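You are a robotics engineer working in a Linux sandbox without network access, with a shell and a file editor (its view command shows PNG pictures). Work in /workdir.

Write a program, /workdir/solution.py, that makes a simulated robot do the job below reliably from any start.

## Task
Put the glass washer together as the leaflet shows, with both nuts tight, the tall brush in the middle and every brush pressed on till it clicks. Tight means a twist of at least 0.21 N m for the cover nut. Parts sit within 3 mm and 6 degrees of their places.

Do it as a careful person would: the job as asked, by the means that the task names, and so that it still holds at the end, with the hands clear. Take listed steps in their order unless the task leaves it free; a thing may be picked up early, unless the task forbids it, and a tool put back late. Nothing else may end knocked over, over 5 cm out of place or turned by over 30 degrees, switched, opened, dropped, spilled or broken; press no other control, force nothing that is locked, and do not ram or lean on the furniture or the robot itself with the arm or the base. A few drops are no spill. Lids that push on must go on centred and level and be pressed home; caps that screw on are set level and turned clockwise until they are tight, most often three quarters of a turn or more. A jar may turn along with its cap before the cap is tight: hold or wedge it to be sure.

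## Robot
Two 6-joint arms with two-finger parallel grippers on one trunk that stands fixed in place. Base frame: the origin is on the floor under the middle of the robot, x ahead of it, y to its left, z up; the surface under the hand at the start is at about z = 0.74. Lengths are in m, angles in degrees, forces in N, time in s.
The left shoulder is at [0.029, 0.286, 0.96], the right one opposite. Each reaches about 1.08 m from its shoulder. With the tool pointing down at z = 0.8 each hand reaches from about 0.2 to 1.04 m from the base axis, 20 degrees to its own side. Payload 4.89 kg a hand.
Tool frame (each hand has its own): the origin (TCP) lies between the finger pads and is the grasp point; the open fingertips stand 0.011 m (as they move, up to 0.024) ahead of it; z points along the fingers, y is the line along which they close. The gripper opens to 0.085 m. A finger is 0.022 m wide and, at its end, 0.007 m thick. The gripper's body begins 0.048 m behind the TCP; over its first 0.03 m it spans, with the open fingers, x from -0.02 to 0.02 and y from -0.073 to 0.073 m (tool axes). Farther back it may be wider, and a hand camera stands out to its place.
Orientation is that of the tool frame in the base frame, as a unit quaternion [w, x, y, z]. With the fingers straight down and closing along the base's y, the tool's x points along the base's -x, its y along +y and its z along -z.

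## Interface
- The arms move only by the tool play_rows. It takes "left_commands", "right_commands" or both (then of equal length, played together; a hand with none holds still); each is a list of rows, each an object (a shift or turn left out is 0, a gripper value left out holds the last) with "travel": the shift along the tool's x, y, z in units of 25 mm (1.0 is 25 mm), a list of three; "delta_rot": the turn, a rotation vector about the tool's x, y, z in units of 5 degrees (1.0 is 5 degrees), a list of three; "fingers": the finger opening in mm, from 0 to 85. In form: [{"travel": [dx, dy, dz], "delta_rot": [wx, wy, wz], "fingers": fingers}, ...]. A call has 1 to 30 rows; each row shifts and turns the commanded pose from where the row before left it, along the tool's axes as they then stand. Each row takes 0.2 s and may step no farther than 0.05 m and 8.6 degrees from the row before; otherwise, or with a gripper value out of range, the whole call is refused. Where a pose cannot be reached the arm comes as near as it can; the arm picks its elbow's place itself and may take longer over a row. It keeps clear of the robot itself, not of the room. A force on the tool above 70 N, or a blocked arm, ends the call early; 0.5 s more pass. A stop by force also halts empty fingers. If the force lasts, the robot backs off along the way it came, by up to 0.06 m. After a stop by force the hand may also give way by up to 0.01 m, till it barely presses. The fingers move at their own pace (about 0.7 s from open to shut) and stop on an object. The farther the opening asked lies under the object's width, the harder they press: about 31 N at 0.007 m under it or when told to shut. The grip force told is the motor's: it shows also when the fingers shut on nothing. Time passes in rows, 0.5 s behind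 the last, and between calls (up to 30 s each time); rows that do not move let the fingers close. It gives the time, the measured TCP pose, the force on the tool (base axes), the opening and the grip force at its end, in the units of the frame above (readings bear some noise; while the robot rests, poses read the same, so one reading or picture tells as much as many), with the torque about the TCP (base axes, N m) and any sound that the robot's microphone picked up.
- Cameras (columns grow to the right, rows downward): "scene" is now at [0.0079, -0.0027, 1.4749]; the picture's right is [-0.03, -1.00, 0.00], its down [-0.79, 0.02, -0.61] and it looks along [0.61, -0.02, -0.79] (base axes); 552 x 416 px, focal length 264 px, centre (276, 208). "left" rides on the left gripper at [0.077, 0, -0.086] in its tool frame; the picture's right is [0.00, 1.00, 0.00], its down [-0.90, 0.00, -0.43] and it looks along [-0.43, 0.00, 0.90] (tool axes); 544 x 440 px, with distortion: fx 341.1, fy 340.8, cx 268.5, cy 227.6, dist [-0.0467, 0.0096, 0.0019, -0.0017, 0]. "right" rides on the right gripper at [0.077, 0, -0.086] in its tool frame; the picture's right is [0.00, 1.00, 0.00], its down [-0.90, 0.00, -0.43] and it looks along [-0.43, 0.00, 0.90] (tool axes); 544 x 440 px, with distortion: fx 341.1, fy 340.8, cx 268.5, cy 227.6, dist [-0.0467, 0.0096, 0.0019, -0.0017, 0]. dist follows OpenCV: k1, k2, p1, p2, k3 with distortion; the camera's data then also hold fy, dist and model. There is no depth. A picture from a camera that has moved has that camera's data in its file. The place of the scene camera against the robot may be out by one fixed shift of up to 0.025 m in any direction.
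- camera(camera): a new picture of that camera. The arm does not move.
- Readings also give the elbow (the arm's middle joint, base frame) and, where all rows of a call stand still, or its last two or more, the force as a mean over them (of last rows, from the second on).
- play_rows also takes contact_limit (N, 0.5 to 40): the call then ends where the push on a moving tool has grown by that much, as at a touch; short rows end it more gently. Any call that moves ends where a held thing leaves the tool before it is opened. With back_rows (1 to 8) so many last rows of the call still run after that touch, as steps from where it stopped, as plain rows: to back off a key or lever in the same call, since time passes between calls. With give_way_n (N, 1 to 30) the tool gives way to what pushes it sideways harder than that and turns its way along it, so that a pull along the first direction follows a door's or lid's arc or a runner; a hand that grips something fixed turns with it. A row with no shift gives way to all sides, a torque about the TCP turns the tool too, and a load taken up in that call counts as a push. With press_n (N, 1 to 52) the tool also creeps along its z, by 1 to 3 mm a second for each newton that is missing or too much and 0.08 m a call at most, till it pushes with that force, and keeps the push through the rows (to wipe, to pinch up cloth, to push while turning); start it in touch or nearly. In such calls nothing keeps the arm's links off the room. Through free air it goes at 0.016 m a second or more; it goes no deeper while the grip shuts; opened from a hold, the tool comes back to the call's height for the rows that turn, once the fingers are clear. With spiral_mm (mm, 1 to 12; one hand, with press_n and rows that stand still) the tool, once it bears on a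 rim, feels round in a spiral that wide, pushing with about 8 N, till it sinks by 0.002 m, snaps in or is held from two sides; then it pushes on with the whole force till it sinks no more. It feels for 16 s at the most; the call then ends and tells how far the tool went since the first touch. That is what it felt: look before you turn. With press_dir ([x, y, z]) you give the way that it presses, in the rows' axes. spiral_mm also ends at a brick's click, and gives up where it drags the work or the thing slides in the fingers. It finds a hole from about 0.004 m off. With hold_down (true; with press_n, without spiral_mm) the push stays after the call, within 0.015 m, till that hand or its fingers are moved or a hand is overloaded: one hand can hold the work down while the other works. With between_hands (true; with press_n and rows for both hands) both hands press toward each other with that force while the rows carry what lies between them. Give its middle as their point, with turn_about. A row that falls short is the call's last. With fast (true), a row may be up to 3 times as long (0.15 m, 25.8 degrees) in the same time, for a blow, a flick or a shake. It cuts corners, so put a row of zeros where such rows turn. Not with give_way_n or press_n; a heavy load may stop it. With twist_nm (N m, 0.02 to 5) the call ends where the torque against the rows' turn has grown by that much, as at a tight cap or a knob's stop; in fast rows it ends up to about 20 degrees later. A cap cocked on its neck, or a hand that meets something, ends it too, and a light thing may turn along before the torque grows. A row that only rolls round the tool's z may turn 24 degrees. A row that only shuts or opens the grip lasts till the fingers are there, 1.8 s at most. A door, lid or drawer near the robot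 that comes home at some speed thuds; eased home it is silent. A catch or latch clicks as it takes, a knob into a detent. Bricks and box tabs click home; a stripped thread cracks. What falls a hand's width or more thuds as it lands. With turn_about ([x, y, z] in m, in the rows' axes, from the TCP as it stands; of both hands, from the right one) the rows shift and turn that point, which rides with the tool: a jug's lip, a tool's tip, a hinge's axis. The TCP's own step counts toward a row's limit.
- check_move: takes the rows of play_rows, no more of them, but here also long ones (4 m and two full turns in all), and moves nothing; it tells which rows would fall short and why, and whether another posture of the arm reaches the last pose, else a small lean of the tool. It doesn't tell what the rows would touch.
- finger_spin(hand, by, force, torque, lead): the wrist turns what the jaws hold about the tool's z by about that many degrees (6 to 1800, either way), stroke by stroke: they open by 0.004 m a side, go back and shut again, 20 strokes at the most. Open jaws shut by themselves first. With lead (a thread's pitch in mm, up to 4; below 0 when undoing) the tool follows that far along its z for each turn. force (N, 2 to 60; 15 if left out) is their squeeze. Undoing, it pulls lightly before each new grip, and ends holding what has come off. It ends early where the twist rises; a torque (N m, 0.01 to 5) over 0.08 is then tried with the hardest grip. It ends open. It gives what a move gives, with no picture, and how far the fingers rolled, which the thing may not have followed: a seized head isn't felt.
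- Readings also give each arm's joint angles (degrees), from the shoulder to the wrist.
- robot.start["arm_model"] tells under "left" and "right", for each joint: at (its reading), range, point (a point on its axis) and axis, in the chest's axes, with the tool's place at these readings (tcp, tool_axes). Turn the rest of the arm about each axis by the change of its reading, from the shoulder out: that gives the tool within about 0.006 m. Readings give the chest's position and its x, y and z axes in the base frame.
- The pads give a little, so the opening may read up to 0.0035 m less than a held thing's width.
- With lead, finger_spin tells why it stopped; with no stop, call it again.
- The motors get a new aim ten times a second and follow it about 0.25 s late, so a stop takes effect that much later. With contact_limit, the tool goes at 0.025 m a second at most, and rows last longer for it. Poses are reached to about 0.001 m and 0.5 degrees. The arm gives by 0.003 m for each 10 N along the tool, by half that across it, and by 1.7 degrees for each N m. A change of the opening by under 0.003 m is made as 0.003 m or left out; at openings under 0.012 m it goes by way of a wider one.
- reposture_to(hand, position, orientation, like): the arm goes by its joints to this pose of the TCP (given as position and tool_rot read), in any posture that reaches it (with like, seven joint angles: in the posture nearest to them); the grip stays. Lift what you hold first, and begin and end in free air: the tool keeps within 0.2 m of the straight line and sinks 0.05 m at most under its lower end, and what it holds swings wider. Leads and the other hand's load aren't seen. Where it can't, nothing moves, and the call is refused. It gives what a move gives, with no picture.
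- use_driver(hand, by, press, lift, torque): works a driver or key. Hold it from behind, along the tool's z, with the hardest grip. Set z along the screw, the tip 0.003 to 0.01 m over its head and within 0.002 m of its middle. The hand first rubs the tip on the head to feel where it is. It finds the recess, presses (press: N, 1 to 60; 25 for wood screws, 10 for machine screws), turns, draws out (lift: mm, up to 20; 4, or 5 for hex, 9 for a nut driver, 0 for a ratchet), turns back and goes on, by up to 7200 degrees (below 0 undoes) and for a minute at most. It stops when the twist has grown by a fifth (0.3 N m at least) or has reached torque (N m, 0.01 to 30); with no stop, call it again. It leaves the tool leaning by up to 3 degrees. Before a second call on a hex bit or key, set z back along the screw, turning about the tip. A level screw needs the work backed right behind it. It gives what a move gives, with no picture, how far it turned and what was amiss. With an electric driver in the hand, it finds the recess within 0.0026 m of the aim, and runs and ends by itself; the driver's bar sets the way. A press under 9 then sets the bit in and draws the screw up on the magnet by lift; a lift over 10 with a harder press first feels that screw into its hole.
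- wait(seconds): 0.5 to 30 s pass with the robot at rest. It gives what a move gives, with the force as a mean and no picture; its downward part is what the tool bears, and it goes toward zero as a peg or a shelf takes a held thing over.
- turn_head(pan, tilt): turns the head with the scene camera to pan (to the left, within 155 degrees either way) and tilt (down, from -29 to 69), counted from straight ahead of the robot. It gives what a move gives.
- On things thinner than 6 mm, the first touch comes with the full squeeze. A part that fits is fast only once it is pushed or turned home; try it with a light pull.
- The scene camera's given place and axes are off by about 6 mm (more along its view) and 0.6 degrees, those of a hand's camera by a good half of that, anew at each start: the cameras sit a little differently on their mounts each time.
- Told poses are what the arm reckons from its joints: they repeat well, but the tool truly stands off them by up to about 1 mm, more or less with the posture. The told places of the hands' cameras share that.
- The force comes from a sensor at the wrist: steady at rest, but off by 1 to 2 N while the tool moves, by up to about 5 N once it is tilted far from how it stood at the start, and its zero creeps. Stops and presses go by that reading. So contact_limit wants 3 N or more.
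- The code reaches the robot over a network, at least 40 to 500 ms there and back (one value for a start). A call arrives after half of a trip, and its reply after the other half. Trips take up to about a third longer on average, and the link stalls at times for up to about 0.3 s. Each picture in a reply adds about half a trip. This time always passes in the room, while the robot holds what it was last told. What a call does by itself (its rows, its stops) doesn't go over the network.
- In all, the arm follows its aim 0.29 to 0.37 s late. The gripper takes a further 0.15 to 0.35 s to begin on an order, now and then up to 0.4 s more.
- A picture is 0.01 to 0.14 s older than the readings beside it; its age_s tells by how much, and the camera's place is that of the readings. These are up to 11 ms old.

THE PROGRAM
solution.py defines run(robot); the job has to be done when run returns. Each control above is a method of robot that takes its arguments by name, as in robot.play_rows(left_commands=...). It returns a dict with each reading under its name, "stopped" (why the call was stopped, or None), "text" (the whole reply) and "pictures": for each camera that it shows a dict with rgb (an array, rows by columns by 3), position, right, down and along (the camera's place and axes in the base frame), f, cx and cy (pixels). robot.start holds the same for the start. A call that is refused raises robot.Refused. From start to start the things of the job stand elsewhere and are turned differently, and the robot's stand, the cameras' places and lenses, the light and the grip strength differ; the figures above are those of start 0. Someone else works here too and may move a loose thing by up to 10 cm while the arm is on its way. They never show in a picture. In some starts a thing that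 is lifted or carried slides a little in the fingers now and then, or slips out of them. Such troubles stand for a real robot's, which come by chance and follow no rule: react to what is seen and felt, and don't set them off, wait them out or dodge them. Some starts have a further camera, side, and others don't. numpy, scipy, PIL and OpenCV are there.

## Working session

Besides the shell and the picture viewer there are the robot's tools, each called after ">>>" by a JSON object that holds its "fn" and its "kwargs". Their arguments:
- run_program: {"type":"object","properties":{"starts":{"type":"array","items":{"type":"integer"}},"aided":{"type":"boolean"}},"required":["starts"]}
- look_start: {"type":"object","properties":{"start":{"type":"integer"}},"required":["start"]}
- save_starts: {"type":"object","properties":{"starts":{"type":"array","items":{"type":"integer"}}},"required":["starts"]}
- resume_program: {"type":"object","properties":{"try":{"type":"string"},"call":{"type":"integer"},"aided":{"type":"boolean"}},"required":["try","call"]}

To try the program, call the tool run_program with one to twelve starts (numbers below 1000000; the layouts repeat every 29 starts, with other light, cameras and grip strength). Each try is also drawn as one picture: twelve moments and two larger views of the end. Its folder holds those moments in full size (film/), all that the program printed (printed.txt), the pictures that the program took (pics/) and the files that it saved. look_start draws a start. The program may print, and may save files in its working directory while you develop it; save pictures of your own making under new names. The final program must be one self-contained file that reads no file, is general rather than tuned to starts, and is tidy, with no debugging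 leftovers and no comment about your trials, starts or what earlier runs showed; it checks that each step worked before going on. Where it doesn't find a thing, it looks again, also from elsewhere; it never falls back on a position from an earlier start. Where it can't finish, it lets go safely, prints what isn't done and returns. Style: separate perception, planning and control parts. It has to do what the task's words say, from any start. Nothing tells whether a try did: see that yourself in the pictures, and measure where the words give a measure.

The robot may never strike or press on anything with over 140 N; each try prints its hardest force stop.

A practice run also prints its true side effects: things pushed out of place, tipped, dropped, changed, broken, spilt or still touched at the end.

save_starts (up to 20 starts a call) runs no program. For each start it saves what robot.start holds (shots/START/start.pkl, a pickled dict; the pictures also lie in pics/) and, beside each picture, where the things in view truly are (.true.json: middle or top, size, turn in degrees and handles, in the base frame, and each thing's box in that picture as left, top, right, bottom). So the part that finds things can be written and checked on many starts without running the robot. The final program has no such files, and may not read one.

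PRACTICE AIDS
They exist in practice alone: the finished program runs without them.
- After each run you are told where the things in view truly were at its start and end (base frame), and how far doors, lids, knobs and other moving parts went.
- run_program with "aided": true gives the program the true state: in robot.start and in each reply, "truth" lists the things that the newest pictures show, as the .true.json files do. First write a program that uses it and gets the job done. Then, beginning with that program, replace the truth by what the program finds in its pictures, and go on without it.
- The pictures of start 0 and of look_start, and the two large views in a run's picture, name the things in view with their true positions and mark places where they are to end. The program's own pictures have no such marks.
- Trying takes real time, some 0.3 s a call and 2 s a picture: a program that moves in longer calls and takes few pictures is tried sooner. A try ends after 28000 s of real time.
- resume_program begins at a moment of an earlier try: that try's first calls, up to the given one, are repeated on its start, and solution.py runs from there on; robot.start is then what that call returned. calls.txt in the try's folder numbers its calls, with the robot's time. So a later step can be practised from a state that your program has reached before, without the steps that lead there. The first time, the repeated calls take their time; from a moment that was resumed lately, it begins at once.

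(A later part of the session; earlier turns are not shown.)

```bash
cd /workdir && cat src/p2_perception.py src/p2b_search.py
```

```text
# ======================================================================================
# Perception
# ======================================================================================

# For each paint, in the order in which they are looked for: the mix of red, green and blue in which
# it stands out, and the least step in that mix, as a share of the brightness, that counts as its edge.
PAINTS = {"paper": ((0.0, 1.0, 0.0), 0.05), "teal": ((-1.0, 0.5, 0.5), 0.12), "black": ((0.0, -0.5, -0.5), 0.25),
          "cream": ((0.0, 1.0, 0.0), 0.05), "yellow": ((0.5, 0.5, -1.0), 0.10)}
EDGE_STEP = 0.0046      # outlines are sampled at the pitch of the gears' teeth


def told_camera(picture):
    u, _, vt = np.linalg.svd(np.array([picture["right"], picture["down"], picture["along"]]).T)
    return Frame(picture["position"], u @ vt)


class Mount:
    """What is learnt about one hand camera: how it sits on the hand, and its colour cast."""

    def __init__(self, picture, tool):
        self.on_tool = tool.inverse @ told_camera(picture)
        self.error = np.zeros(6)
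        self.white = np.ones(3)

    def balance(self, views):
        """Takes the commonest near-grey colour in the views, the table's, for grey."""
        pixels = np.vstack([cv2.blur(v.rgb, (5, 5))[~v.hidden][::7] for v in views]).astype(float)
        pixels = pixels[(pixels.min(axis=1) > 70) & (pixels.max(axis=1) < 245)]
        tints = np.log(pixels / pixels[:, 1:2])
        grey = np.zeros(3)
        for width in (0.3, 0.12, 0.06):
            near = np.abs(tints - grey).max(axis=1) < width
            grey = np.median(tints[near], axis=0) if near.any() else grey
        self.white = np.exp(grey)


@dataclass
class Edges:
    """Points on a thing's outline, in its frame, and where a picture shows them."""
    points: np.ndarray
    normals: np.ndarray
    pixels: np.ndarray
    slack: np.ndarray           # in pixels: how closely the two can be expected to agree
    found: np.ndarray
    seen: float


class View:
    """One picture from a hand camera."""

    def __init__(self, picture, mount, gap):
        self.rgb, self.mount, self.gap = np.asarray(picture["rgb"]), mount, gap
        self.told = told_camera(picture)
        self.focal = np.array([picture["f"], picture["fy"]])
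        self.centre = np.array([picture["cx"], picture["cy"]])
        self.distortion = picture["dist"]

    @property
    def camera(self):
        return self.told.nudged(self.mount.error)

    @property
    def tool(self):
        return self.told @ self.mount.on_tool.inverse

    def project(self, points, camera=None):
        """Pixels and depths."""
        local = (camera or self.camera).inverse(points)
        depth = np.maximum(local[..., 2], 0.01)
        x, y = np.clip(np.moveaxis(local[..., :2], -1, 0) / depth, -3, 3)
        k1, k2, p1, p2, k3 = self.distortion
        r2 = np.minimum(x * x + y * y, 2.0)
        gain = 1 + r2 * (k1 + r2 * (k2 + r2 * k3))
        bent = np.stack([x * gain + 2 * p1 * x * y + p2 * (r2 + 2 * x * x),
                         y * gain + 2 * p2 * x * y + p1 * (r2 + 2 * y * y)], axis=-1)
        return bent * self.focal + self.centre, depth

    def silhouette(self, solids, margin=0):
        mask = np.zeros(self.rgb.shape[:2], np.uint8)
        camera = self.camera
        for solid in solids:
            pixels, depth = self.project(solid, camera)
            if depth.max() > 0.01:
                hull = cv2.convexHull(np.round(pixels).astype(np.int32))
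                cv2.fillConvexPoly(mask, hull, 1)
                cv2.polylines(mask, [hull], True, 1, 2 * margin + 1)
        return mask > 0

    @cached_property
    def hidden(self):
        """Where the picture tells nothing: behind the fingers, and where it is washed out."""
        fingers = self.silhouette([self.tool(solid) for solid in [*finger_solids(self.gap), PALM]], 5)
        return fingers | ndimage.minimum_filter(self.rgb.min(axis=2) > 245, 9)

    @staticmethod
    def sample(image, pixels, outside=0):
        maps = np.ascontiguousarray(pixels, np.float32).reshape(len(pixels), -1, 2)
        values = cv2.remap(image.astype(np.float32, copy=False), maps, None, cv2.INTER_LINEAR,
                           borderValue=(outside,) * 4)
        return values.reshape(pixels.shape[:-1] + image.shape[2:])

    @cached_property
    def colours(self):
        return (self.rgb / self.mount.white).astype(np.float32)

    @cached_property
    def painted(self):
        """For each paint, the pixels that have it."""
        red, green, blue = np.moveaxis(cv2.GaussianBlur(self.colours, (0, 0), 1.0) + 4, -1, 0)
        grey = (np.abs(red / green - 1) < 0.06) & (np.abs(blue / green - 1) < 0.06)
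        plain = ndimage.minimum_filter(green, 21) > 0.8 * ndimage.maximum_filter(green, 21)
        table = self._level(green, grey & plain & ~self.hidden & (green > 0.35 * np.percentile(green, 75)))
        warmth = 1 - 2 * blue / (red + green)
        lightness = np.where(red > table, red / table + 2 * np.maximum(warmth, 0), 0)
        return {"paper": (lightness > 1.27) & (warmth < 0.3),
                "teal": (red < 0.76 * green) & (green > 0.25 * table),
                "black": green + blue < 0.9 * table,
                "cream": (lightness > 1.13) & (warmth < 0.24),
                "yellow": (warmth > 0.24) & (green - blue > 0.22 * table)}

    @staticmethod
    def _level(brightness, chosen):
        """The brightness of the chosen pixels, spread smoothly over the whole picture."""
        def spread(values, width):
            coarse = cv2.resize(values.astype(np.float32), None, fx=1 / 8, fy=1 / 8,
                                interpolation=cv2.INTER_AREA)
            return cv2.GaussianBlur(coarse, (0, 0), width) + 0.02 * cv2.GaussianBlur(coarse, (0, 0), 4 * width)
        level = (spread(brightness * chosen, 3) + 1e-6 * np.median(brightness)) / (spread(chosen, 3) + 1e-6)
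        return cv2.resize(level, brightness.shape[::-1])

    def _loops(self, thing):
        """The thing's outlines as closed lines in its frame; 1 for an outer one, -1 for a hole."""
        for face in thing.shape.faces:
            local = (self.camera.inverse @ thing.frame)(face)
            flat = (1000 * local[:, :2] / np.maximum(local[:, 2:], 0.01)).astype(np.float32)
            yield face[cv2.convexHull(flat, returnPoints=False).ravel()], 1, face
        for x, y, radius in thing.shape.holes:
            face = thing.shape.faces[0]
            yield circle(radius, face[:, 2].max(), (x, y)), -1, face

    def _outline(self, thing, covered):
        """The outline points that can show, the outward normals there, and their share of all."""
        points, normals, spans, total = [], [], [], 0
        for loop, sign, face in self._loops(thing):
            loop = np.vstack([loop, loop[:1]])
            pixels, depth = self.project(thing.frame(loop))
            lengths = np.linalg.norm(np.diff(pixels, axis=0), axis=1) * depth[1:] / self.focal[0]
            along = np.r_[0, np.cumsum(lengths)]
            marks = np.linspace(0, along[-1], 2 * int(np.clip(along[-1] / EDGE_STEP, 16, 200)) + 1)
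            samples = np.stack([np.interp(marks, along, loop[:, k]) for k in range(3)], axis=1)
            shown = self.project(thing.frame(samples))[0]
            span = np.diff(shown[::2], axis=0)
            normal = unit(span[:, ::-1] * [1, -1] + 1e-9)
            normal *= sign * np.sign(np.sum(normal * (shown[1::2] - shown.mean(axis=0))))
            others = [thing.frame(other) for other in [*thing.shape.faces, *thing.shape.screens] if other is not face]
            probes = shown[1::2, None] + normal[:, None] * np.array([[-2.0], [3.0]])
            free = self.sample(covered | self.silhouette(others), probes, outside=1).max(axis=1) == 0
            points.append(samples[1::2][free]), normals.append(normal[free]), spans.append(span[free])
            total += len(free)
        points = np.vstack(points)
        return points, np.vstack(normals), np.vstack(spans), len(points) / total

    def edges(self, thing, reach, covered):
        """Looks for the thing's edges within that reach of where they are expected."""
        points, normals, spans, seen = self._outline(thing, covered)
        if len(points) < 3:
            return None
        pixels, depth = self.project(thing.frame(points))
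        scale = self.focal[0] / np.median(depth)
        blur = np.hypot(0.8, thing.shape.rough * scale)
        reach = max(reach * scale, 2.0)
        offsets = np.arange(-np.ceil(reach + 3 * blur), np.ceil(reach + 3 * blur) + 0.1, 0.5)
        grid = (pixels[:, None, None] + normals[:, None, None] * offsets[:, None, None]
                + spans[:, None, None] * np.linspace(-0.4, 0.4, 5)[:, None])
        colours = self.sample(self.colours, np.clip(grid, 0, np.array(self.rgb.shape[1::-1]) - 1)).mean(axis=2)
        mix, least = PAINTS[thing.shape.paint]
        drop = -ndimage.gaussian_filter1d(colours @ mix, 2 * blur, order=1, mode="nearest") * 5 * blur
        blocked = ndimage.maximum_filter1d(self.sample(covered, grid[:, :, 2], outside=1), 5) > 0
        peaks = (drop == ndimage.maximum_filter1d(drop, 3)) & ~blocked & (np.abs(offsets) <= reach)
        best = np.argmax(peaks * drop * np.exp(-0.5 * (offsets / reach) ** 2), axis=1).clip(1, len(offsets) - 2)
        rows = np.arange(len(best))
        before, top, after = (drop[rows, best + k] for k in (-1, 0, 1))
        shift = offsets[best] + 0.25 * (after - before) / np.maximum(2 * top - before - after, 1e-6)
        brightness = ndimage.maximum_filter1d(colours[..., 1], int(8 * blur))[rows, best]
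        found = peaks[rows, best] & (top > least * (brightness + 10))
        slack = np.full(len(points), np.hypot(0.5, 0.35 * thing.shape.rough * scale))
        return Edges(points, normals, pixels + normals * (shift * found)[:, None], slack, found, seen)


def misfit(view, edges, frame, camera=None):
    """How far the outline lies from the edges in the picture, in units of their slack."""
    pixels = view.project(frame(edges.points), camera)[0]
    return (np.sum((pixels - edges.pixels) * edges.normals, axis=1) / edges.slack)[edges.found]


def robust_step(residuals, start, spread, tolerance):
    """Parameters that make the residuals small, each held toward 0 within its spread."""
    spread = np.asarray(spread, float)
    free = np.flatnonzero(spread)
    here = residuals(start)
    slopes = np.stack([(residuals(start + 1e-5 * np.eye(len(start))[k]) - here) / 1e-5 * spread[k]
                       for k in free], axis=1)
    step = np.zeros(len(free))
    for width in tolerance * np.array([4, 3, 2, 1.5, 1, 1]):
        weighted = slopes.T / (1 + ((here + slopes @ step) / width) ** 2)
        step = -np.linalg.solve(weighted @ slopes + np.eye(len(free)), weighted @ here + start[free] / spread[free])
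    result = start.copy()
    result[free] += step * spread[free]
    return result


ON_TABLE = (0.02, 0.02, 0, 0, 0, 0.2)       # how a thing may move: shifts, then turns in radians


def fit(guess, views, others=(), spread=ON_TABLE, about=None, reach=0.012):
    """The thing moved, in the axes of the frame `about`, till its outline matches the views."""
    about = about or Frame(guess.middle)
    relative = about.inverse @ guess.frame
    solids = [solid for other in others for solid in other.solids]
    covered = [view.hidden | view.silhouette(solids, 1) for view in views]
    change, thing = np.zeros(6), Thing(guess.shape, guess.frame)
    for span in (reach, reach / 2, reach / 4, 0.002):
        looks = [(view, view.edges(thing, max(span, 0.002), mask)) for view, mask in zip(views, covered)]
        looks = [(view, edges) for view, edges in looks if edges is not None]
        if sum(edges.found.sum() for _, edges in looks) < 6:
            return Thing(guess.shape, guess.frame, 0.0, sum(edges.seen for _, edges in looks))

        def residuals(trial):
            return np.concatenate([misfit(view, edges, about.nudged(trial) @ relative) for view, edges in looks])
        change = robust_step(residuals, change, spread, max(1.0, span / 0.003))
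        thing.frame = about.nudged(change) @ relative
    thing.score = np.sum(np.abs(residuals(change)) < 3.5) / sum(len(edges.points) for _, edges in looks)
    thing.seen = sum(edges.seen for _, edges in looks)
    return thing


def calibrate(mount, base, views):
    """Finds how the camera sits on its hand, and the base, from views of the base near, far and all round."""
    spread = [0.02, 0.02, 0, 0, 0, 0.1, 0.004, 0.004, 0.004, 0.01, 0.01, 0.01]
    change = np.r_[np.zeros(6), mount.error]
    for reach in (0.012, 0.006, 0.003, 0.002, 0.002):
        thing = Thing(base.shape, base.frame.nudged(change[:6]))
        looks = [(view, view.edges(thing, reach, view.hidden)) for view in views]

        def residuals(trial):
            return np.concatenate([misfit(view, edges, base.frame.nudged(trial[:6]), view.told.nudged(trial[6:]))
                                   for view, edges in looks if edges is not None])
        change = robust_step(residuals, change, spread, max(1.0, reach / 0.003))
        mount.error = change[6:]
    return Thing(base.shape, base.frame.nudged(change[:6]))


def turn_to_studs(base, views):
    """The turn, none or a quarter, that lays the base's x through its studs. Its outline does not tell."""
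    def steel_share(quarter):
        tips = (base.frame @ quarter)([[x, y, z] for x, y in STUDS for z in (0.049, 0.051, 0.053)])
        votes = []
        for view in views:
            pixels = view.project(tips)[0]
            on_base = view.silhouette(base.solids[:1]) & ~view.hidden
            votes += list(view.sample(view.painted["teal"], pixels)[view.sample(on_base, pixels) == 1] < 0.5)
        return np.mean(votes) if votes else 0.5
    return max((upright(0, 0, 0), upright(0, 0, 0, 90)), key=steel_share)


# --------------------------------------------------------------------------------------
# Searching: the views are laid onto a level grid, and footprints are matched against it.
# --------------------------------------------------------------------------------------

CELL = 0.004
GRID = np.stack(np.meshgrid(np.arange(0.10, 1.20, CELL), np.arange(-0.85, 0.85, CELL), indexing="ij"), axis=-1)


@dataclass
class Stance:
    """A way in which a shape can rest on the table."""
    frame: Frame                # over the middle of the footprint, from the table's top
    footprint: np.ndarray
    level: float                # the height at which the footprint shows
    yaws: tuple = (0,)
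    twins: tuple = (0,)         # turns that leave the footprint as it is, but not the thing


def stances(shape):
    flat, square = Frame([0, 0, 0]), range(0, 90, 6)
    if shape is LEAFLET:
        yield Stance(Frame([-0.006, 0, 0]), box((-0.004, 0.004), (-0.21, 0.21), [0]), 0.0, range(-40, 41, 2))
    elif shape is COVER:
        yield Stance(flat, shape.faces[0], 0.004, square, (0, 90))
    elif shape is GEAR:
        yield Stance(flat, circle(0.034), 0.010)
    elif shape is NUT:
        yield Stance(flat, circle(0.014), 0.012)
    elif shape in BRUSHES:
        lying = Frame([-shape.height / 2, 0, BRUSH_RADIUS], turn("y", 90))
        footprint = box((0.005 - shape.height / 2, shape.height / 2 - 0.005), (-0.025, 0.025), [0])
        yield Stance(lying, footprint, BRUSH_RADIUS, range(0, 180, 12), (0, 180))
        yield Stance(flat, circle(0.024), 0.45 * shape.height)
    else:
        yield Stance(flat, shape.faces[0], shape.faces[-1][:, 2].max() - 0.004, square)


def paint_map(views, paint, z, others):
    """For each cell at that height: 1 if the views show the paint there, -1 if not, 0 if unseen."""
    points = np.dstack([GRID, np.full(GRID.shape[:2], z)])
    solids = [solid for other in others for solid in other.solids]
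    votes, count = 0, 0
    for view in views:
        pixels = view.project(points)[0]
        shown = ~(view.hidden | view.silhouette(solids))
        votes = votes + view.sample(shown * (2.0 * view.painted[paint] - 1), pixels)
        count = count + view.sample(shown, pixels)
    return votes / np.maximum(count, 1)


def footprint_template(footprint, yaw):
    half = int(np.linalg.norm(footprint[:, :2], axis=1).max() / CELL) + 6
    corners = (footprint @ turn("z", yaw).T)[:, 1::-1] / CELL + half
    inside = np.zeros((2 * half + 1,) * 2, np.uint8)
    cv2.fillConvexPoly(inside, cv2.convexHull(np.round(corners * 16).astype(np.int32)), 1, shift=4)
    distance = ndimage.distance_transform_edt(1 - inside)
    around = (distance > 1) & (distance <= 4)
    return (inside / inside.sum() - around / around.sum()).astype(np.float32) / 2


def proposals(shape, count, views, others):
    """Rough guesses at where that many things of the shape rest, and a few more."""
    for stance in stances(shape):
        evidence = paint_map(views, shape.paint, TABLE + stance.level, others)
        matches = np.array([cv2.filter2D(evidence, -1, footprint_template(stance.footprint, yaw),
                                         borderType=cv2.BORDER_CONSTANT) for yaw in stance.yaws])
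        best = matches.max(axis=0)
        peaks = np.argwhere((best > 0.3) & (best == ndimage.maximum_filter(best, 9)))
        for i, j in sorted(peaks, key=lambda peak: -best[tuple(peak)])[:count + 10]:
            for extra in stance.twins:
                place = upright(*GRID[i, j], TABLE, stance.yaws[matches[:, i, j].argmax()] + extra)
                yield Thing(shape, place @ stance.frame)


def overlapping(one, other):
    """Whether the middle of either lies within the other's footprint."""
    def covers(thing, point):
        hull = cv2.convexHull(np.vstack(thing.solids)[:, :2].astype(np.float32))
        return cv2.pointPolygonTest(hull, tuple(map(float, point[:2])), True) > -0.005
    return covers(one, other.middle) or covers(other, one.middle)


def fit_by_hand(guess, views, others):
    """Views are fitted together only where they agree: from one hand, with its camera calibrated."""
    exact, groups = guess.shape is not LEAFLET, {}
    for view in views:
        groups.setdefault(view.mount if exact and view.mount.error.any() else view, []).append(view)
    fits = [fit(guess, group, others, reach=0.012 if exact else 0.03) for group in groups.values()]
    seen = sum(thing.seen for thing in fits)
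    score = sum(thing.score * thing.seen for thing in fits) / max(seen, 1e-9)
    return Thing(guess.shape, max(fits, key=lambda thing: thing.score * thing.seen).frame, score, seen)


def sureness(thing):
    return thing.score * thing.seen / (thing.seen + 0.15)


def search(wanted, views, known=(), hints=()):
    """The things that the views show beside the known ones, of each shape as many as are wanted at most.

    Hints are further guesses to try. What is found in one paint masks the search in the next.
    """
    found = []
    for paint in PAINTS:
        others, shapes = [*known, *found], [shape for shape in wanted if shape.paint == paint]
        guesses = [hint for hint in hints if hint.shape in shapes]
        guesses += [guess for shape in shapes for guess in proposals(shape, wanted[shape], views, others)]
        fits = [fit_by_hand(guess, views, others) for guess in guesses]
        for thing in sorted(fits, key=sureness, reverse=True):
            wanting = sum(other.shape is thing.shape for other in found) < wanted[thing.shape]
            if wanting and sureness(thing) > 0.62 and not any(overlapping(thing, other) for other in [*known, *found]):
                found.append(thing)
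    return found
```

```bash
cd /workdir && cat src/p3_planning.py
```

```text
# ======================================================================================
# Planning
# ======================================================================================

class Arm:
    """The kinematics of one arm, from the robot's own model."""
    LINK_RADIUS = 0.055
    SPARE = np.radians([6.5] * 6 + [1.5])       # the joints keep this far from the ends of their ranges

    def __init__(self, start, side):
        model = start["arm_model"][side]
        chest = Frame(start["chest position"], np.array(start["chest axes"]).T)
        self.points = chest(model["point"])
        self.axes = np.array(model["axis"]) @ chest.axes.T
        self.tool = chest @ Frame(model["tcp"], np.array(model["tool_axes"]).T)
        self.yaw = pose_of(self.tool, 0.0)[3]
        self.limits = np.radians(np.array(model["range"]).T - model["at"])
        self.moving = self.axes.any(axis=1)
        self.readings = np.array(model["at"])
        self.refused = []       # poses that the robot could not reach after all

    def rough_yaw(self, readings):
        """The tool's yaw at these joint readings, good enough to count its whole turns."""
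        return self.yaw + self.axes[[0, -1], 2] @ (readings - self.readings)[[0, -1]]

    def _forward(self, angles):
        """Joint places, joint axes, tool places and tool axes for rows of joint turns."""
        rotation, shift = np.tile(np.eye(3), (len(angles), 1, 1)), np.zeros((len(angles), 3))
        places, axes = [], []
        for point, axis, angle in zip(self.points, self.axes, angles.T):
            places.append(rotation @ point + shift)
            axes.append(rotation @ axis)
            rotation = rotation @ Rotation.from_rotvec(np.outer(angle, axis)).as_matrix()
            shift = places[-1] - rotation @ point
        return np.stack(places, 1), np.stack(axes, 1), rotation @ self.tool.origin + shift, rotation @ self.tool.axes

    def solve(self, poses):
        """For each pose: whether the arm reaches it, and points along its forearm and wrist."""
        wanted = np.array([tool_frame(p).axes for p in poses])
        angles = np.zeros((len(poses), len(self.points)))
        angles[:, -1] = np.radians(poses[:, 3] - self.yaw) * self.axes[-1, 2]
        for _ in range(14):
            places, axes, tool, tool_axes = self._forward(angles)
            error = np.c_[poses[:, :3] - tool, Rotation.from_matrix(wanted @ tool_axes.swapaxes(1, 2)).as_rotvec()]
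            slopes = np.concatenate([np.cross(axes, tool[:, None] - places), axes], axis=2)
            step = slopes @ np.linalg.solve(slopes.swapaxes(1, 2) @ slopes + 1e-4 * np.eye(6), error[..., None])
            angles += step[..., 0] / np.maximum(np.abs(step).max(axis=1) / 0.4, 1)
        within = np.minimum(angles - self.limits[0], self.limits[1] - angles) > self.SPARE
        reached = (np.abs(error).max(axis=1) < 0.001) & within[:, self.moving].all(axis=1)
        for refused in self.refused:
            reached &= ~alike(poses, refused)
        joints = np.concatenate([places[:, 3:6], (tool - 0.24 * tool_axes[..., 2])[:, None]], axis=1)
        links = np.linspace(joints[:, :-1], joints[:, 1:], 8, axis=2)
        return reached, links.reshape(len(poses), -1, 3)


def body_of(gap, load=None):
    """Points on the hand and on its load, in the tool's frame."""
    hand = hand_points(round(gap, 3))
    return hand if load is None else np.vstack([hand, load.points[::3]])


def inland(point):
    """Whether what falls there stays on the table and within reach."""
    return 0.33 < point[0] < 0.85 and abs(point[1]) < 0.55


def ways(start, goal, height_cost):
    """Waypoints up, across and down, straight or by one corner, the cheapest first."""
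    corners = np.vstack([circle(radius, centre=goal[:2], count=12) for radius in (0.2, 0.3)])
    options = []
    for z in np.arange(min(start[2], goal[2]), 1.25, 0.025):
        first, last = at_height(start, max(start[2], z)), at_height(goal, max(goal[2], z))
        options.append((z, [start, first, last, goal]))
        for corner in filter(inland, corners):
            before, after = (np.linalg.norm(corner[:2] - end[:2]) for end in (start, goal))
            via = np.r_[corner[:2], (first + (last - first) * before / (before + after))[2:]]
            options.append((z, [start, first, via, last, goal]))

    def cost(option):
        z, way = option
        return np.linalg.norm(np.diff(way, axis=0)[:, :3], axis=1).sum() + height_cost * z + 0.05 * len(way)
    return [way for _, way in sorted(options, key=cost)]


def poses_along(way, shift, angle):
    """Poses after the first waypoint, no farther apart than that. Each leg has one at least."""
    poses = []
    for start, end in zip(way, way[1:]):
        count = max(np.linalg.norm(end[:3] - start[:3]) / shift, np.abs(end[3:] - start[3:]).sum() / angle, 1)
        poses += list(np.linspace(start, end, int(np.ceil(count)) + 1)[1:])
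    return np.array(poses)


class Space:
    """The room that an arm has among some points."""
    AMPLE, CLEAR = 0.03, 0.022

    def __init__(self, arm, points):
        self.arm, self.tree = arm, cKDTree(points)

    def _distance(self, points, limit=AMPLE):
        return np.minimum(self.tree.query(points, distance_upper_bound=limit)[0], limit).min(axis=-1)

    def _arm_room(self, poses):
        reached, links = self.arm.solve(poses)
        return reached, self._distance(links, self.AMPLE + Arm.LINK_RADIUS) - Arm.LINK_RADIUS

    def room(self, poses, body):
        """How near the arm and the body on its tool come to a point at these poses; -1 if out of reach."""
        reached, arm_room = self._arm_room(np.array(poses))
        return min(*arm_room, *(self._distance(tool_frame(p)(body)) for p in poses)) if reached.all() else -1.0

    def best(self, options):
        """Of (cost, poses, body, choice) options, the choice with the best balance of room and cost."""
        best, best_merit = None, -np.inf
        for cost, poses, body, choice in sorted(options, key=lambda option: option[0]):
            if -cost <= best_merit:
                break
            room = self.room(poses, body)
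            merit = min(room / 0.015 - 1, 0) - cost
            if room > 0.002 and merit > best_merit:
                best, best_merit = choice, merit
        return best, best_merit

    def _risk(self, poses, needs, body, limit):
        """Grows with the room that is lacking along the poses. Not worked out beyond the limit."""
        risk = 0.0
        for tool_pose, need in zip(poses[::-1], needs[::-1]):
            risk += (max(need - self._distance(tool_frame(tool_pose)(body)), 0) / 0.016) ** 2
            if risk >= limit:
                return risk
        reached, arm_room = self._arm_room(poses)
        under_way = np.linalg.norm(poses[:, :3] - poses[0, :3], axis=1) > 0.05
        return risk + np.sum(under_way & ~reached) + np.sum((np.maximum(needs - arm_room, 0) / 0.016) ** 2)

    def route(self, start, goal, body, height_cost):
        """The cheapest way that is clear, else the one most nearly so, else None.

        Near its ends a way needs no more room than those have themselves.
        """
        ends = np.array([start, goal])
        end_rooms = np.minimum([self._distance(tool_frame(end)(body)) for end in ends], self._arm_room(ends)[1])
        best, least = None, 1.0
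        for way in ways(start, goal, height_cost):
            poses = poses_along(way, 0.02, 12)
            away = np.linalg.norm(poses[:, None, :2] - ends[:, :2], axis=2)
            needs = np.minimum((end_rooms - 0.002 + 0.15 * away).min(axis=1), self.CLEAR)
            risk = self._risk(poses, needs, body, least)
            if risk < least:
                best, least = way[1:], risk
            if least < 0.05:
                break
        return best


# --------------------------------------------------------------------------------------
# Grips
# --------------------------------------------------------------------------------------

@dataclass
class Handling:
    """How a kind of part is held and put on."""
    width: float        # between the pads
    height: float       # of the grip from above, over the part's foot
    opening: float      # of the fingers on their way to it
    release: float      # of the fingers as they leave it on the washer
    entry: float        # this far above its seat, it meets the tip of its pin, stud or shaft
    rest: float         # it has gone on once it is less than this above its seat
    play: tuple         # how it may move between the fingers: shifts, then turns in radians


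HANDLING = {GEAR: Handling(0.018, 0.037, 0.040, 0.036, 0.021, 0.007, (0.004, 0.001, 0.004, 0, 0, 0)),
            COVER: Handling(0.012, 0.031, 0.034, 0.030, 0.046, 0.008, (0.003, 0.001, 0.004, 0.02, 0.02, 0.02)),
            NUT: Handling(0.029, 0.0265, 0.046, 0.044, 0.017, 0.012, (0.003, 0.001, 0.003, 0, 0, 0)),
            **{brush: Handling(0.052, brush.height - 0.022, 0.072, 0.066, 0.018, 0.0125,
                               (0.0015, 0.0005, 0.002, 0.005, 0.005, 0)) for brush in BRUSHES}}
SIDE_PLAY = (0.004, 0, 0.004, 0, 0.03, 0)
SIDE_GRIP = 0.070       # a lying brush is taken this far from its top, which leaves the top free
YAWS = np.arange(-195, 196, 15)


@dataclass
class Grip:
    """How a hand takes a thing: it comes along its fingers from `approach` away."""
    pose: np.ndarray
    opening: float
    approach: float

    @property
    def above(self):
        return advanced(self.pose, -self.approach)

    @property
    def way(self):
        return np.linspace(self.pose, self.above, 4)


def whole_turns(yaw, period=360):
    """The angles like this one that a wrist may have."""
    return [angle for angle in wrap(yaw, period) + period * np.arange(-2, 3) if abs(angle) < 250]


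def grips(thing):
    """The ways to take a thing from the table, each with a cost."""
    handling = HANDLING[thing.shape]
    if thing.shape is COVER:
        for rib, yaw in product((-0.07, 0.07), whole_turns(thing.frame.yaw, 180)):
            yield abs(yaw) / 900, Grip(pose(thing.frame([0, rib, handling.height]), yaw), handling.opening, 0.09)
    elif thing.lies:
        leans = ((0, 0), (12, 0), (-12, 0), (0, 12), (0, -12))
        for shift, skew, lean, less in product((0, 0.012, 0.024), (0, -4, 4, -7, 7), leans, (0, 0.010)):
            place = thing.frame([0, 0, thing.shape.height - SIDE_GRIP - shift]) + [0, 0, 0.002]
            cost = 5 * shift + abs(skew) / 25 + 0.6 * any(lean) + 10 * less
            for yaw in whole_turns(heading(thing.frame.axes[:, 2]) + skew):
                yield cost, Grip(pose(place, yaw, *lean), handling.opening - less, 0.075)
    else:
        for yaw in YAWS:
            yield abs(yaw) / 900, Grip(pose(thing.frame([0, 0, handling.height]), yaw), handling.opening, 0.06)


def between_pads(load):
    """A brush that is held by its side, set midway between the pads and along them."""
    axis = load.frame.axes[:, 2]
    axes = swung(axis, axis * [1, 0, 1]) @ load.frame.axes
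    return Thing(load.shape, Frame(load.frame.origin * [1, 0, 1], axes))


def held_by_top(shape):
    return Thing(shape, Frame([0, 0, HANDLING[shape].height], turn("y", 180)))


def posing(load, target, yaw, pitch=0.0, roll=0.0):
    """The tool pose, near those angles, that brings the load, given in the tool's frame, to the target."""
    axes = tool_frame(pose([0, 0, 0], yaw, pitch, roll)).axes
    axes = swung(axes @ load.frame.axes[:, 2], target.axes[:, 2]) @ axes
    if load.shape is COVER:
        axes = turn("z", wrap(target.yaw - heading(axes @ load.frame.axes[:, 0]), 180)) @ axes
    return pose_of(Frame(target.origin - axes @ load.frame.origin, axes), yaw)


def taking_pose(side, brush):
    """Where that hand takes a brush by its top, which the other hand holds slanting up toward it."""
    swing = heading(brush.frame.axes[:, 2]) - 90 * SIDES[side]
    return posing(held_by_top(brush.shape), brush.frame, swing, 0, -45 * SIDES[side])


# --------------------------------------------------------------------------------------
# The scene
# --------------------------------------------------------------------------------------

TABLE_TOP = box(np.arange(0.2, 1.1, 0.01), np.arange(-0.75, 0.75, 0.01), [TABLE])


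class Scene:
    """What stands where, and which moves of the hands fit among it."""
    HANDOVER_GAP, HANDOVER_APPROACH = 0.080, 0.08

    def __init__(self):
        self.loose = []         # the things on the table, but for the washer
        self.base = {}          # the washer's frame as each arm reckons it
        self.filled = []        # the seats that have their part
        self.failed = []        # the poses of grips that came to nothing

    def washer_shape(self, but=None):
        return washer_shape(*(seat for seat in self.filled if seat is not but))

    def washer(self, hand, but=None):
        return Thing(self.washer_shape(but), self.base[hand.side])

    def things(self, hand, but=None):
        washer = [self.washer(hand, but)] if self.base else []
        return [*washer, *(thing for thing in self.loose if thing is not but)]

    def stock(self):
        """How many things of each shape should be on the table."""
        return Counter([LEAFLET, self.washer_shape(), *(seat.shape for seat in SEATS if seat not in self.filled)])

    def move_washer(self, hand, frame):
        """Takes note that, as this hand reckons, the washer now stands there."""
        self.base = self.base or dict.fromkeys(SIDES, frame)
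        old = self.base[hand.side]
        change = upright(*frame.origin, old.yaw + wrap(frame.yaw - old.yaw, 90)) @ old.inverse
        self.base = {side: change @ base for side, base in self.base.items()}

    def seat_frame(self, hand, seat):
        return self.base[hand.side] @ seat.frame

    def space(self, hand, but=None, above=TABLE, further=()):
        points = np.vstack([np.zeros((0, 3)), *(thing.points for thing in self.things(hand, but)), *further])
        return Space(hand.arm, points[points[:, 2] >= above])

    def plan_route(self, hand, other, goal, gap):
        """A load is carried low, so that it comes to no harm if it falls."""
        space = self.space(hand, further=[TABLE_TOP, tool_frame(other.aim)(body_of(other.gap, other.load))])
        return space.route(hand.aim, goal, body_of(gap, hand.load), 8.0 if hand.load else 0.1)

    def plan_grip(self, hand, thing, like=None):
        """The best grip for that hand, and its merit; `like` is one to keep to if it still serves."""
        options = []
        for cost, grip in grips(thing):
            cost += 0.5 * sum(alike(grip.pose, failed) for failed in self.failed)
            cost += 0 if like is None else np.abs(grip.pose - like.pose) @ [2, 2, 0, 0.01, 0.01, 0.01]
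            if thing.shape is not COVER or self._can_place(hand, thing, grip):
                options.append((cost, grip.way, body_of(grip.opening), grip))
        return self.space(hand, thing).best(options)

    def _can_place(self, hand, thing, grip):
        load = Thing(thing.shape, tool_frame(grip.pose).inverse @ thing.frame)
        return self.plan_placing(hand, load, grip.pose[3], thing)[0] is not None

    def plan_pick(self, hands, shape):
        """Which thing of that shape to take next, with which hand and how."""
        plans = []
        for thing, hand in product([thing for thing in self.loose if thing.shape is shape], hands):
            grip, merit = self.plan_grip(hand, thing)
            across = max(-SIDES[hand.side] * thing.middle[1], -0.05)
            plans.append((merit - 3 * across - 0.2 * np.linalg.norm(hand.aim[:2] - thing.middle[:2]), thing, hand, grip))
        for _, thing, hand, grip in sorted(plans, key=lambda plan: -plan[0]):
            if grip and (thing.lies or self._can_place(hand, thing, grip)):
                return thing, hand, grip
        return None

    def plan_placing(self, hand, load, near_yaw, but=None):
        """The free seat for the load and the yaw at which the hand best sets it there, and their merit."""
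        seats = [seat for seat in SEATS if seat.shape is load.shape and seat not in self.filled]
        options = []
        for seat in seats if self.filled else seats[:1]:
            place = self.seat_frame(hand, seat)
            for yaw in whole_turns(posing(load, place, 0.0)[3], 180) if load.shape is COVER else YAWS:
                way = [raised(posing(load, place, yaw), height) for height in (0, 0.03, 0.06)]
                options.append(((abs(yaw - near_yaw) + abs(yaw)) / 900, way, body_of(HANDLING[load.shape].release), (seat, yaw)))
        return self.space(hand, but, TABLE + seats[0].frame.origin[2] + 0.002).best(options)

    def plan_tightening(self, hands, seat):
        """A hand, the first if it serves, and its pose round the nut, where it has room to turn."""
        plans = []
        for rank, hand in enumerate(hands):
            place = self.seat_frame(hand, seat)([0, 0, HANDLING[NUT].height + 0.0025])
            options = [(rank / 4 + abs(yaw - 15) / 900, [pose(place, yaw + by) for by in range(-185, 16, 25)],
                        body_of(HANDLING[NUT].opening), (hand, pose(place, yaw))) for yaw in YAWS]
            plans.append(self.space(hand, seat, TABLE + seat.frame.origin[2] + 0.002).best(options))
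        return max(plans, key=lambda plan: plan[1])[0]

    def plan_handover(self, giver, taker):
        """The giver's pose at a free spot low over the table, with the brush slanting up toward the taker."""
        def cost(spot):
            x, y, lift, swing = spot
            way = sum(np.linalg.norm(end[:2] - [x, y]) for end in (giver.aim, self.base[taker.side].origin))
            return way + abs(x - 0.58) + abs(y) + 8 * lift + abs(swing) / 150

        spaces = [self.space(hand, further=[TABLE_TOP]) for hand in (giver, taker)]
        bodies = body_of(self.HANDOVER_GAP, giver.load), body_of(self.HANDOVER_GAP)
        spots = product(np.arange(0.42, 0.8, 0.04), np.arange(-0.36, 0.37, 0.04), (0, 0.05, 0.12, 0.22), (0, -30, 30))
        for x, y, lift, swing in sorted(spots, key=cost):
            yaw = swing - 90 * SIDES[giver.side]
            brush = Thing(giver.load.shape, upright(x, y, TABLE + 0.045 + lift, yaw) @ Frame([0, 0, 0], turn("y", 45)))
            poses = posing(giver.load, brush.frame, yaw, 45), taking_pose(taker.side, brush)
            if all(space.room([p, advanced(p, -self.HANDOVER_APPROACH)], body) > Space.CLEAR
                   for space, p, body in zip(spaces, poses, bodies)):
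                apart = Space(taker.arm, tool_frame(poses[0])(body_of(self.HANDOVER_GAP))).room(poses[1:], bodies[1])
                return poses[0] if apart > 0.004 else None
        return None

    def plan_put_down(self, hand):
        """The pose that sets the load on the table at a free spot nearby, rather toward the middle."""
        options, body = [], body_of(HANDLING[hand.load.shape].opening, hand.load)
        z = TABLE - tool_frame(pose([0, 0, 0]))(hand.load.points)[:, 2].min()
        for x, y in product(np.arange(0.38, 0.82, 0.03), np.arange(-0.51, 0.52, 0.03)):
            spot = pose([x, y, z], hand.aim[3])
            cost = np.linalg.norm(spot[:2] - hand.aim[:2]) + 0.7 * np.hypot(x - 0.58, y)
            options.append((cost, [spot, raised(spot, 0.04)], body, spot))
        return self.space(hand).best(options)[0]
```

```bash
cd /workdir && cat src/p4_control.py
```

```text
# ======================================================================================
# Control
# ======================================================================================

class Trouble(Exception):
    """A step went wrong in a way that looking again and retrying may mend."""


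class Link:
    """The robot's calls, with its newest readings and the sounds heard so far."""

    def __init__(self, robot):
        self.robot, self.readings, self.sounds = robot, dict(robot.start), ""

    def call(self, name, **arguments):
        try:
            reply = getattr(self.robot, name)(**arguments)
        except self.robot.Refused as refusal:
            raise Trouble(f"the robot refused a call: {refusal}") from None
        self.readings.update(reply)
        self.sounds += str(reply.get("heard") or "")
        return reply


class Hand:
    """One arm with its gripper and camera.

    Rows continue from the commanded pose, which the robot does not report. `aim` is the
    estimate of it, kept true by the measured pose after each move.
    """
    ROW_SHIFT, ROW_TURN, CALL_ROWS = 0.045, 8.0, 30
    GIVE = 0.0004       # how far the aim lies beyond the tool for each newton of push

    def __init__(self, link, side):
        self.link, self.side = link, side
        self.arm = Arm(link.readings, side)
        self.aim = self.measured
        self.mount = Mount(link.readings["pictures"][side], tool_frame(self.aim))
        self.load = None        # the thing held, in the tool's frame

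    def _reading(self, name):
        return self.link.readings[f"{self.side}_{name}"]

    @property
    def measured(self):
        w, x, y, z = self._reading("tool_rot")
        frame = Frame(self._reading("position"), Rotation.from_quat([x, y, z, w]).as_matrix())
        return pose_of(frame, self.arm.rough_yaw(self._reading("joint angles")))

    @property
    def gap(self):
        return self._reading("finger_gap")

    @property
    def squeezes(self):
        return self._reading("grasp_force") > 8

    def holds(self, shape):
        return self.squeezes and -0.004 < self.gap - HANDLING[shape].width < 0.003

    def look(self):
        return View(self.link.call("camera", camera=self.side)["pictures"][self.side], self.mount, self.gap)

    def _rows(self, poses):
        frames = [tool_frame(p) for p in [self.aim, *poses]]
        changes = [before.inverse @ after for before, after in zip(frames, frames[1:])]
        return [{"travel": (change.origin / 0.025).tolist(),
                 "delta_rot": (Rotation.from_matrix(change.axes).as_rotvec(degrees=True) / 5).tolist()}
                for change in changes]

    def _play(self, rows, **options):
        """Tells why the rows ended early, or nothing if they did not."""
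        reply = self.link.call("play_rows", **{f"{self.side}_commands": rows}, **options)
        stop = reply["stopped"] or ("out of reach" if "out of reach" in reply["text"] else "")
        if stop:
            self.aim = self.measured
        return stop

    def _follow(self, waypoints, fingers=None, **options):
        """Plays the way through the waypoints, gently with a load. Tells why it ended early, if it did."""
        pace = 0.55 if self.load else 1.0
        poses = poses_along([self.aim, *waypoints], self.ROW_SHIFT * pace, self.ROW_TURN * pace)
        for first in range(0, len(poses), self.CALL_ROWS):
            part = poses[first:first + self.CALL_ROWS]
            rows = self._rows(part)
            if fingers is not None and first == 0:
                rows[0]["fingers"] = fingers * 1000
            stop = self._play(rows, **options)
            if stop == "out of reach":
                self.arm.refused.append(part[-1])
            if stop:
                return stop
            self.aim = part[-1]
        return ""

    def reaches(self, *waypoints):
        """Asks the robot whether the way is in reach, and remembers where it is not."""
        poses = poses_along([self.aim, *waypoints], 0.03, 15)
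        poses = poses[::-int(np.ceil(len(poses) / self.CALL_ROWS))][::-1]
        reply = self.link.call("check_move", **{f"{self.side}_commands": self._rows(poses)})
        short = re.search(r"would fall short\D*(\d+)", reply["text"])
        if short:
            self.arm.refused.append(poses[int(short[1]) - 1])
        return not short

    def move(self, *waypoints, fingers=None, tolerance=0.004):
        """Goes through free air, and mends the end pose if it is off by more than the tolerance."""
        for _ in range(3):
            stop = self._follow(waypoints, fingers)
            if stop:
                raise Trouble(f"the {self.side} hand did not get there: {stop}")
            if self.load and not self.squeezes:
                raise Trouble(f"the {self.side} hand has lost the {self.load.shape.name}")
            error = self.measured - self.aim
            shift, angle = np.linalg.norm(error[:3]), np.abs(error[3:]).max()
            self.aim = self.aim + error * np.repeat([1 if shift > 0.0013 else 0.35, 1 if angle > 0.7 else 0.35], 3)
            if shift < tolerance and angle < 0.7:
                return
            waypoints, fingers = waypoints[-1:], None

    def feel_to(self, goal, limit=5.0):
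        """Goes slowly in a straight line. Tells whether it touched something on the way."""
        start = self.aim
        stop = self._follow([goal], contact_limit=limit)
        if "force on the tool changed" in stop:
            way = goal - start
            self.aim = start + way * np.dot(self.measured[:3] - start[:3], way[:3]) / np.dot(way[:3], way[:3])
        elif stop:
            raise Trouble(f"the {self.side} hand was stopped: {stop}")
        return bool(stop)

    def back_out(self, distance):
        """Draws back along the fingers, as far as it can."""
        self._follow([advanced(self.aim, -distance)])

    def rise_to(self, z):
        """Goes straight up to that height, as far as it can."""
        if self.aim[2] < z:
            self._follow([at_height(self.aim, z)])

    def set_fingers(self, gap):
        """Whatever they held is no longer counted as a load."""
        self.load = None
        self._play([{"fingers": min(gap, OPEN) * 1000}])

    def grip(self, shape):
        """Shuts the fingers firmly on a thing of that shape. Tells whether they hold it."""
        self.set_fingers(HANDLING[shape].width - 0.010)
        return self.holds(shape)

    def press(self, force, rows=3, spiral=None):
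        """Presses along the fingers, feeling round for a hole if a spiral's width is given, and eases off."""
        if not self._play([{}] * rows, press_n=force, **({"spiral_mm": spiral * 1000} if spiral else {})):
            self.aim = advanced(self.measured, self.GIVE * force)
        self.ease()

    def ease(self):
        """Takes the push off the tool."""
        push = -np.dot(self._reading("force"), tool_frame(self.aim).axes[:, 2])
        if push > 2:
            self.back_out(self.GIVE * (push - 1))

    def screw(self, degrees, torque, pitch):
        """Turns what is between the fingers, clockwise for positive degrees. Tells whether it got that tight."""
        lead = np.sign(degrees) * pitch * 1000
        stop = self.link.call("finger_spin", hand=self.side, by=degrees, force=15, torque=torque, lead=lead)["stopped"] or ""
        self.aim = self.measured
        if "nothing" in stop:
            raise Trouble(f"the {self.side} hand has nothing to turn")
        return "rose to the torque" in stop
```

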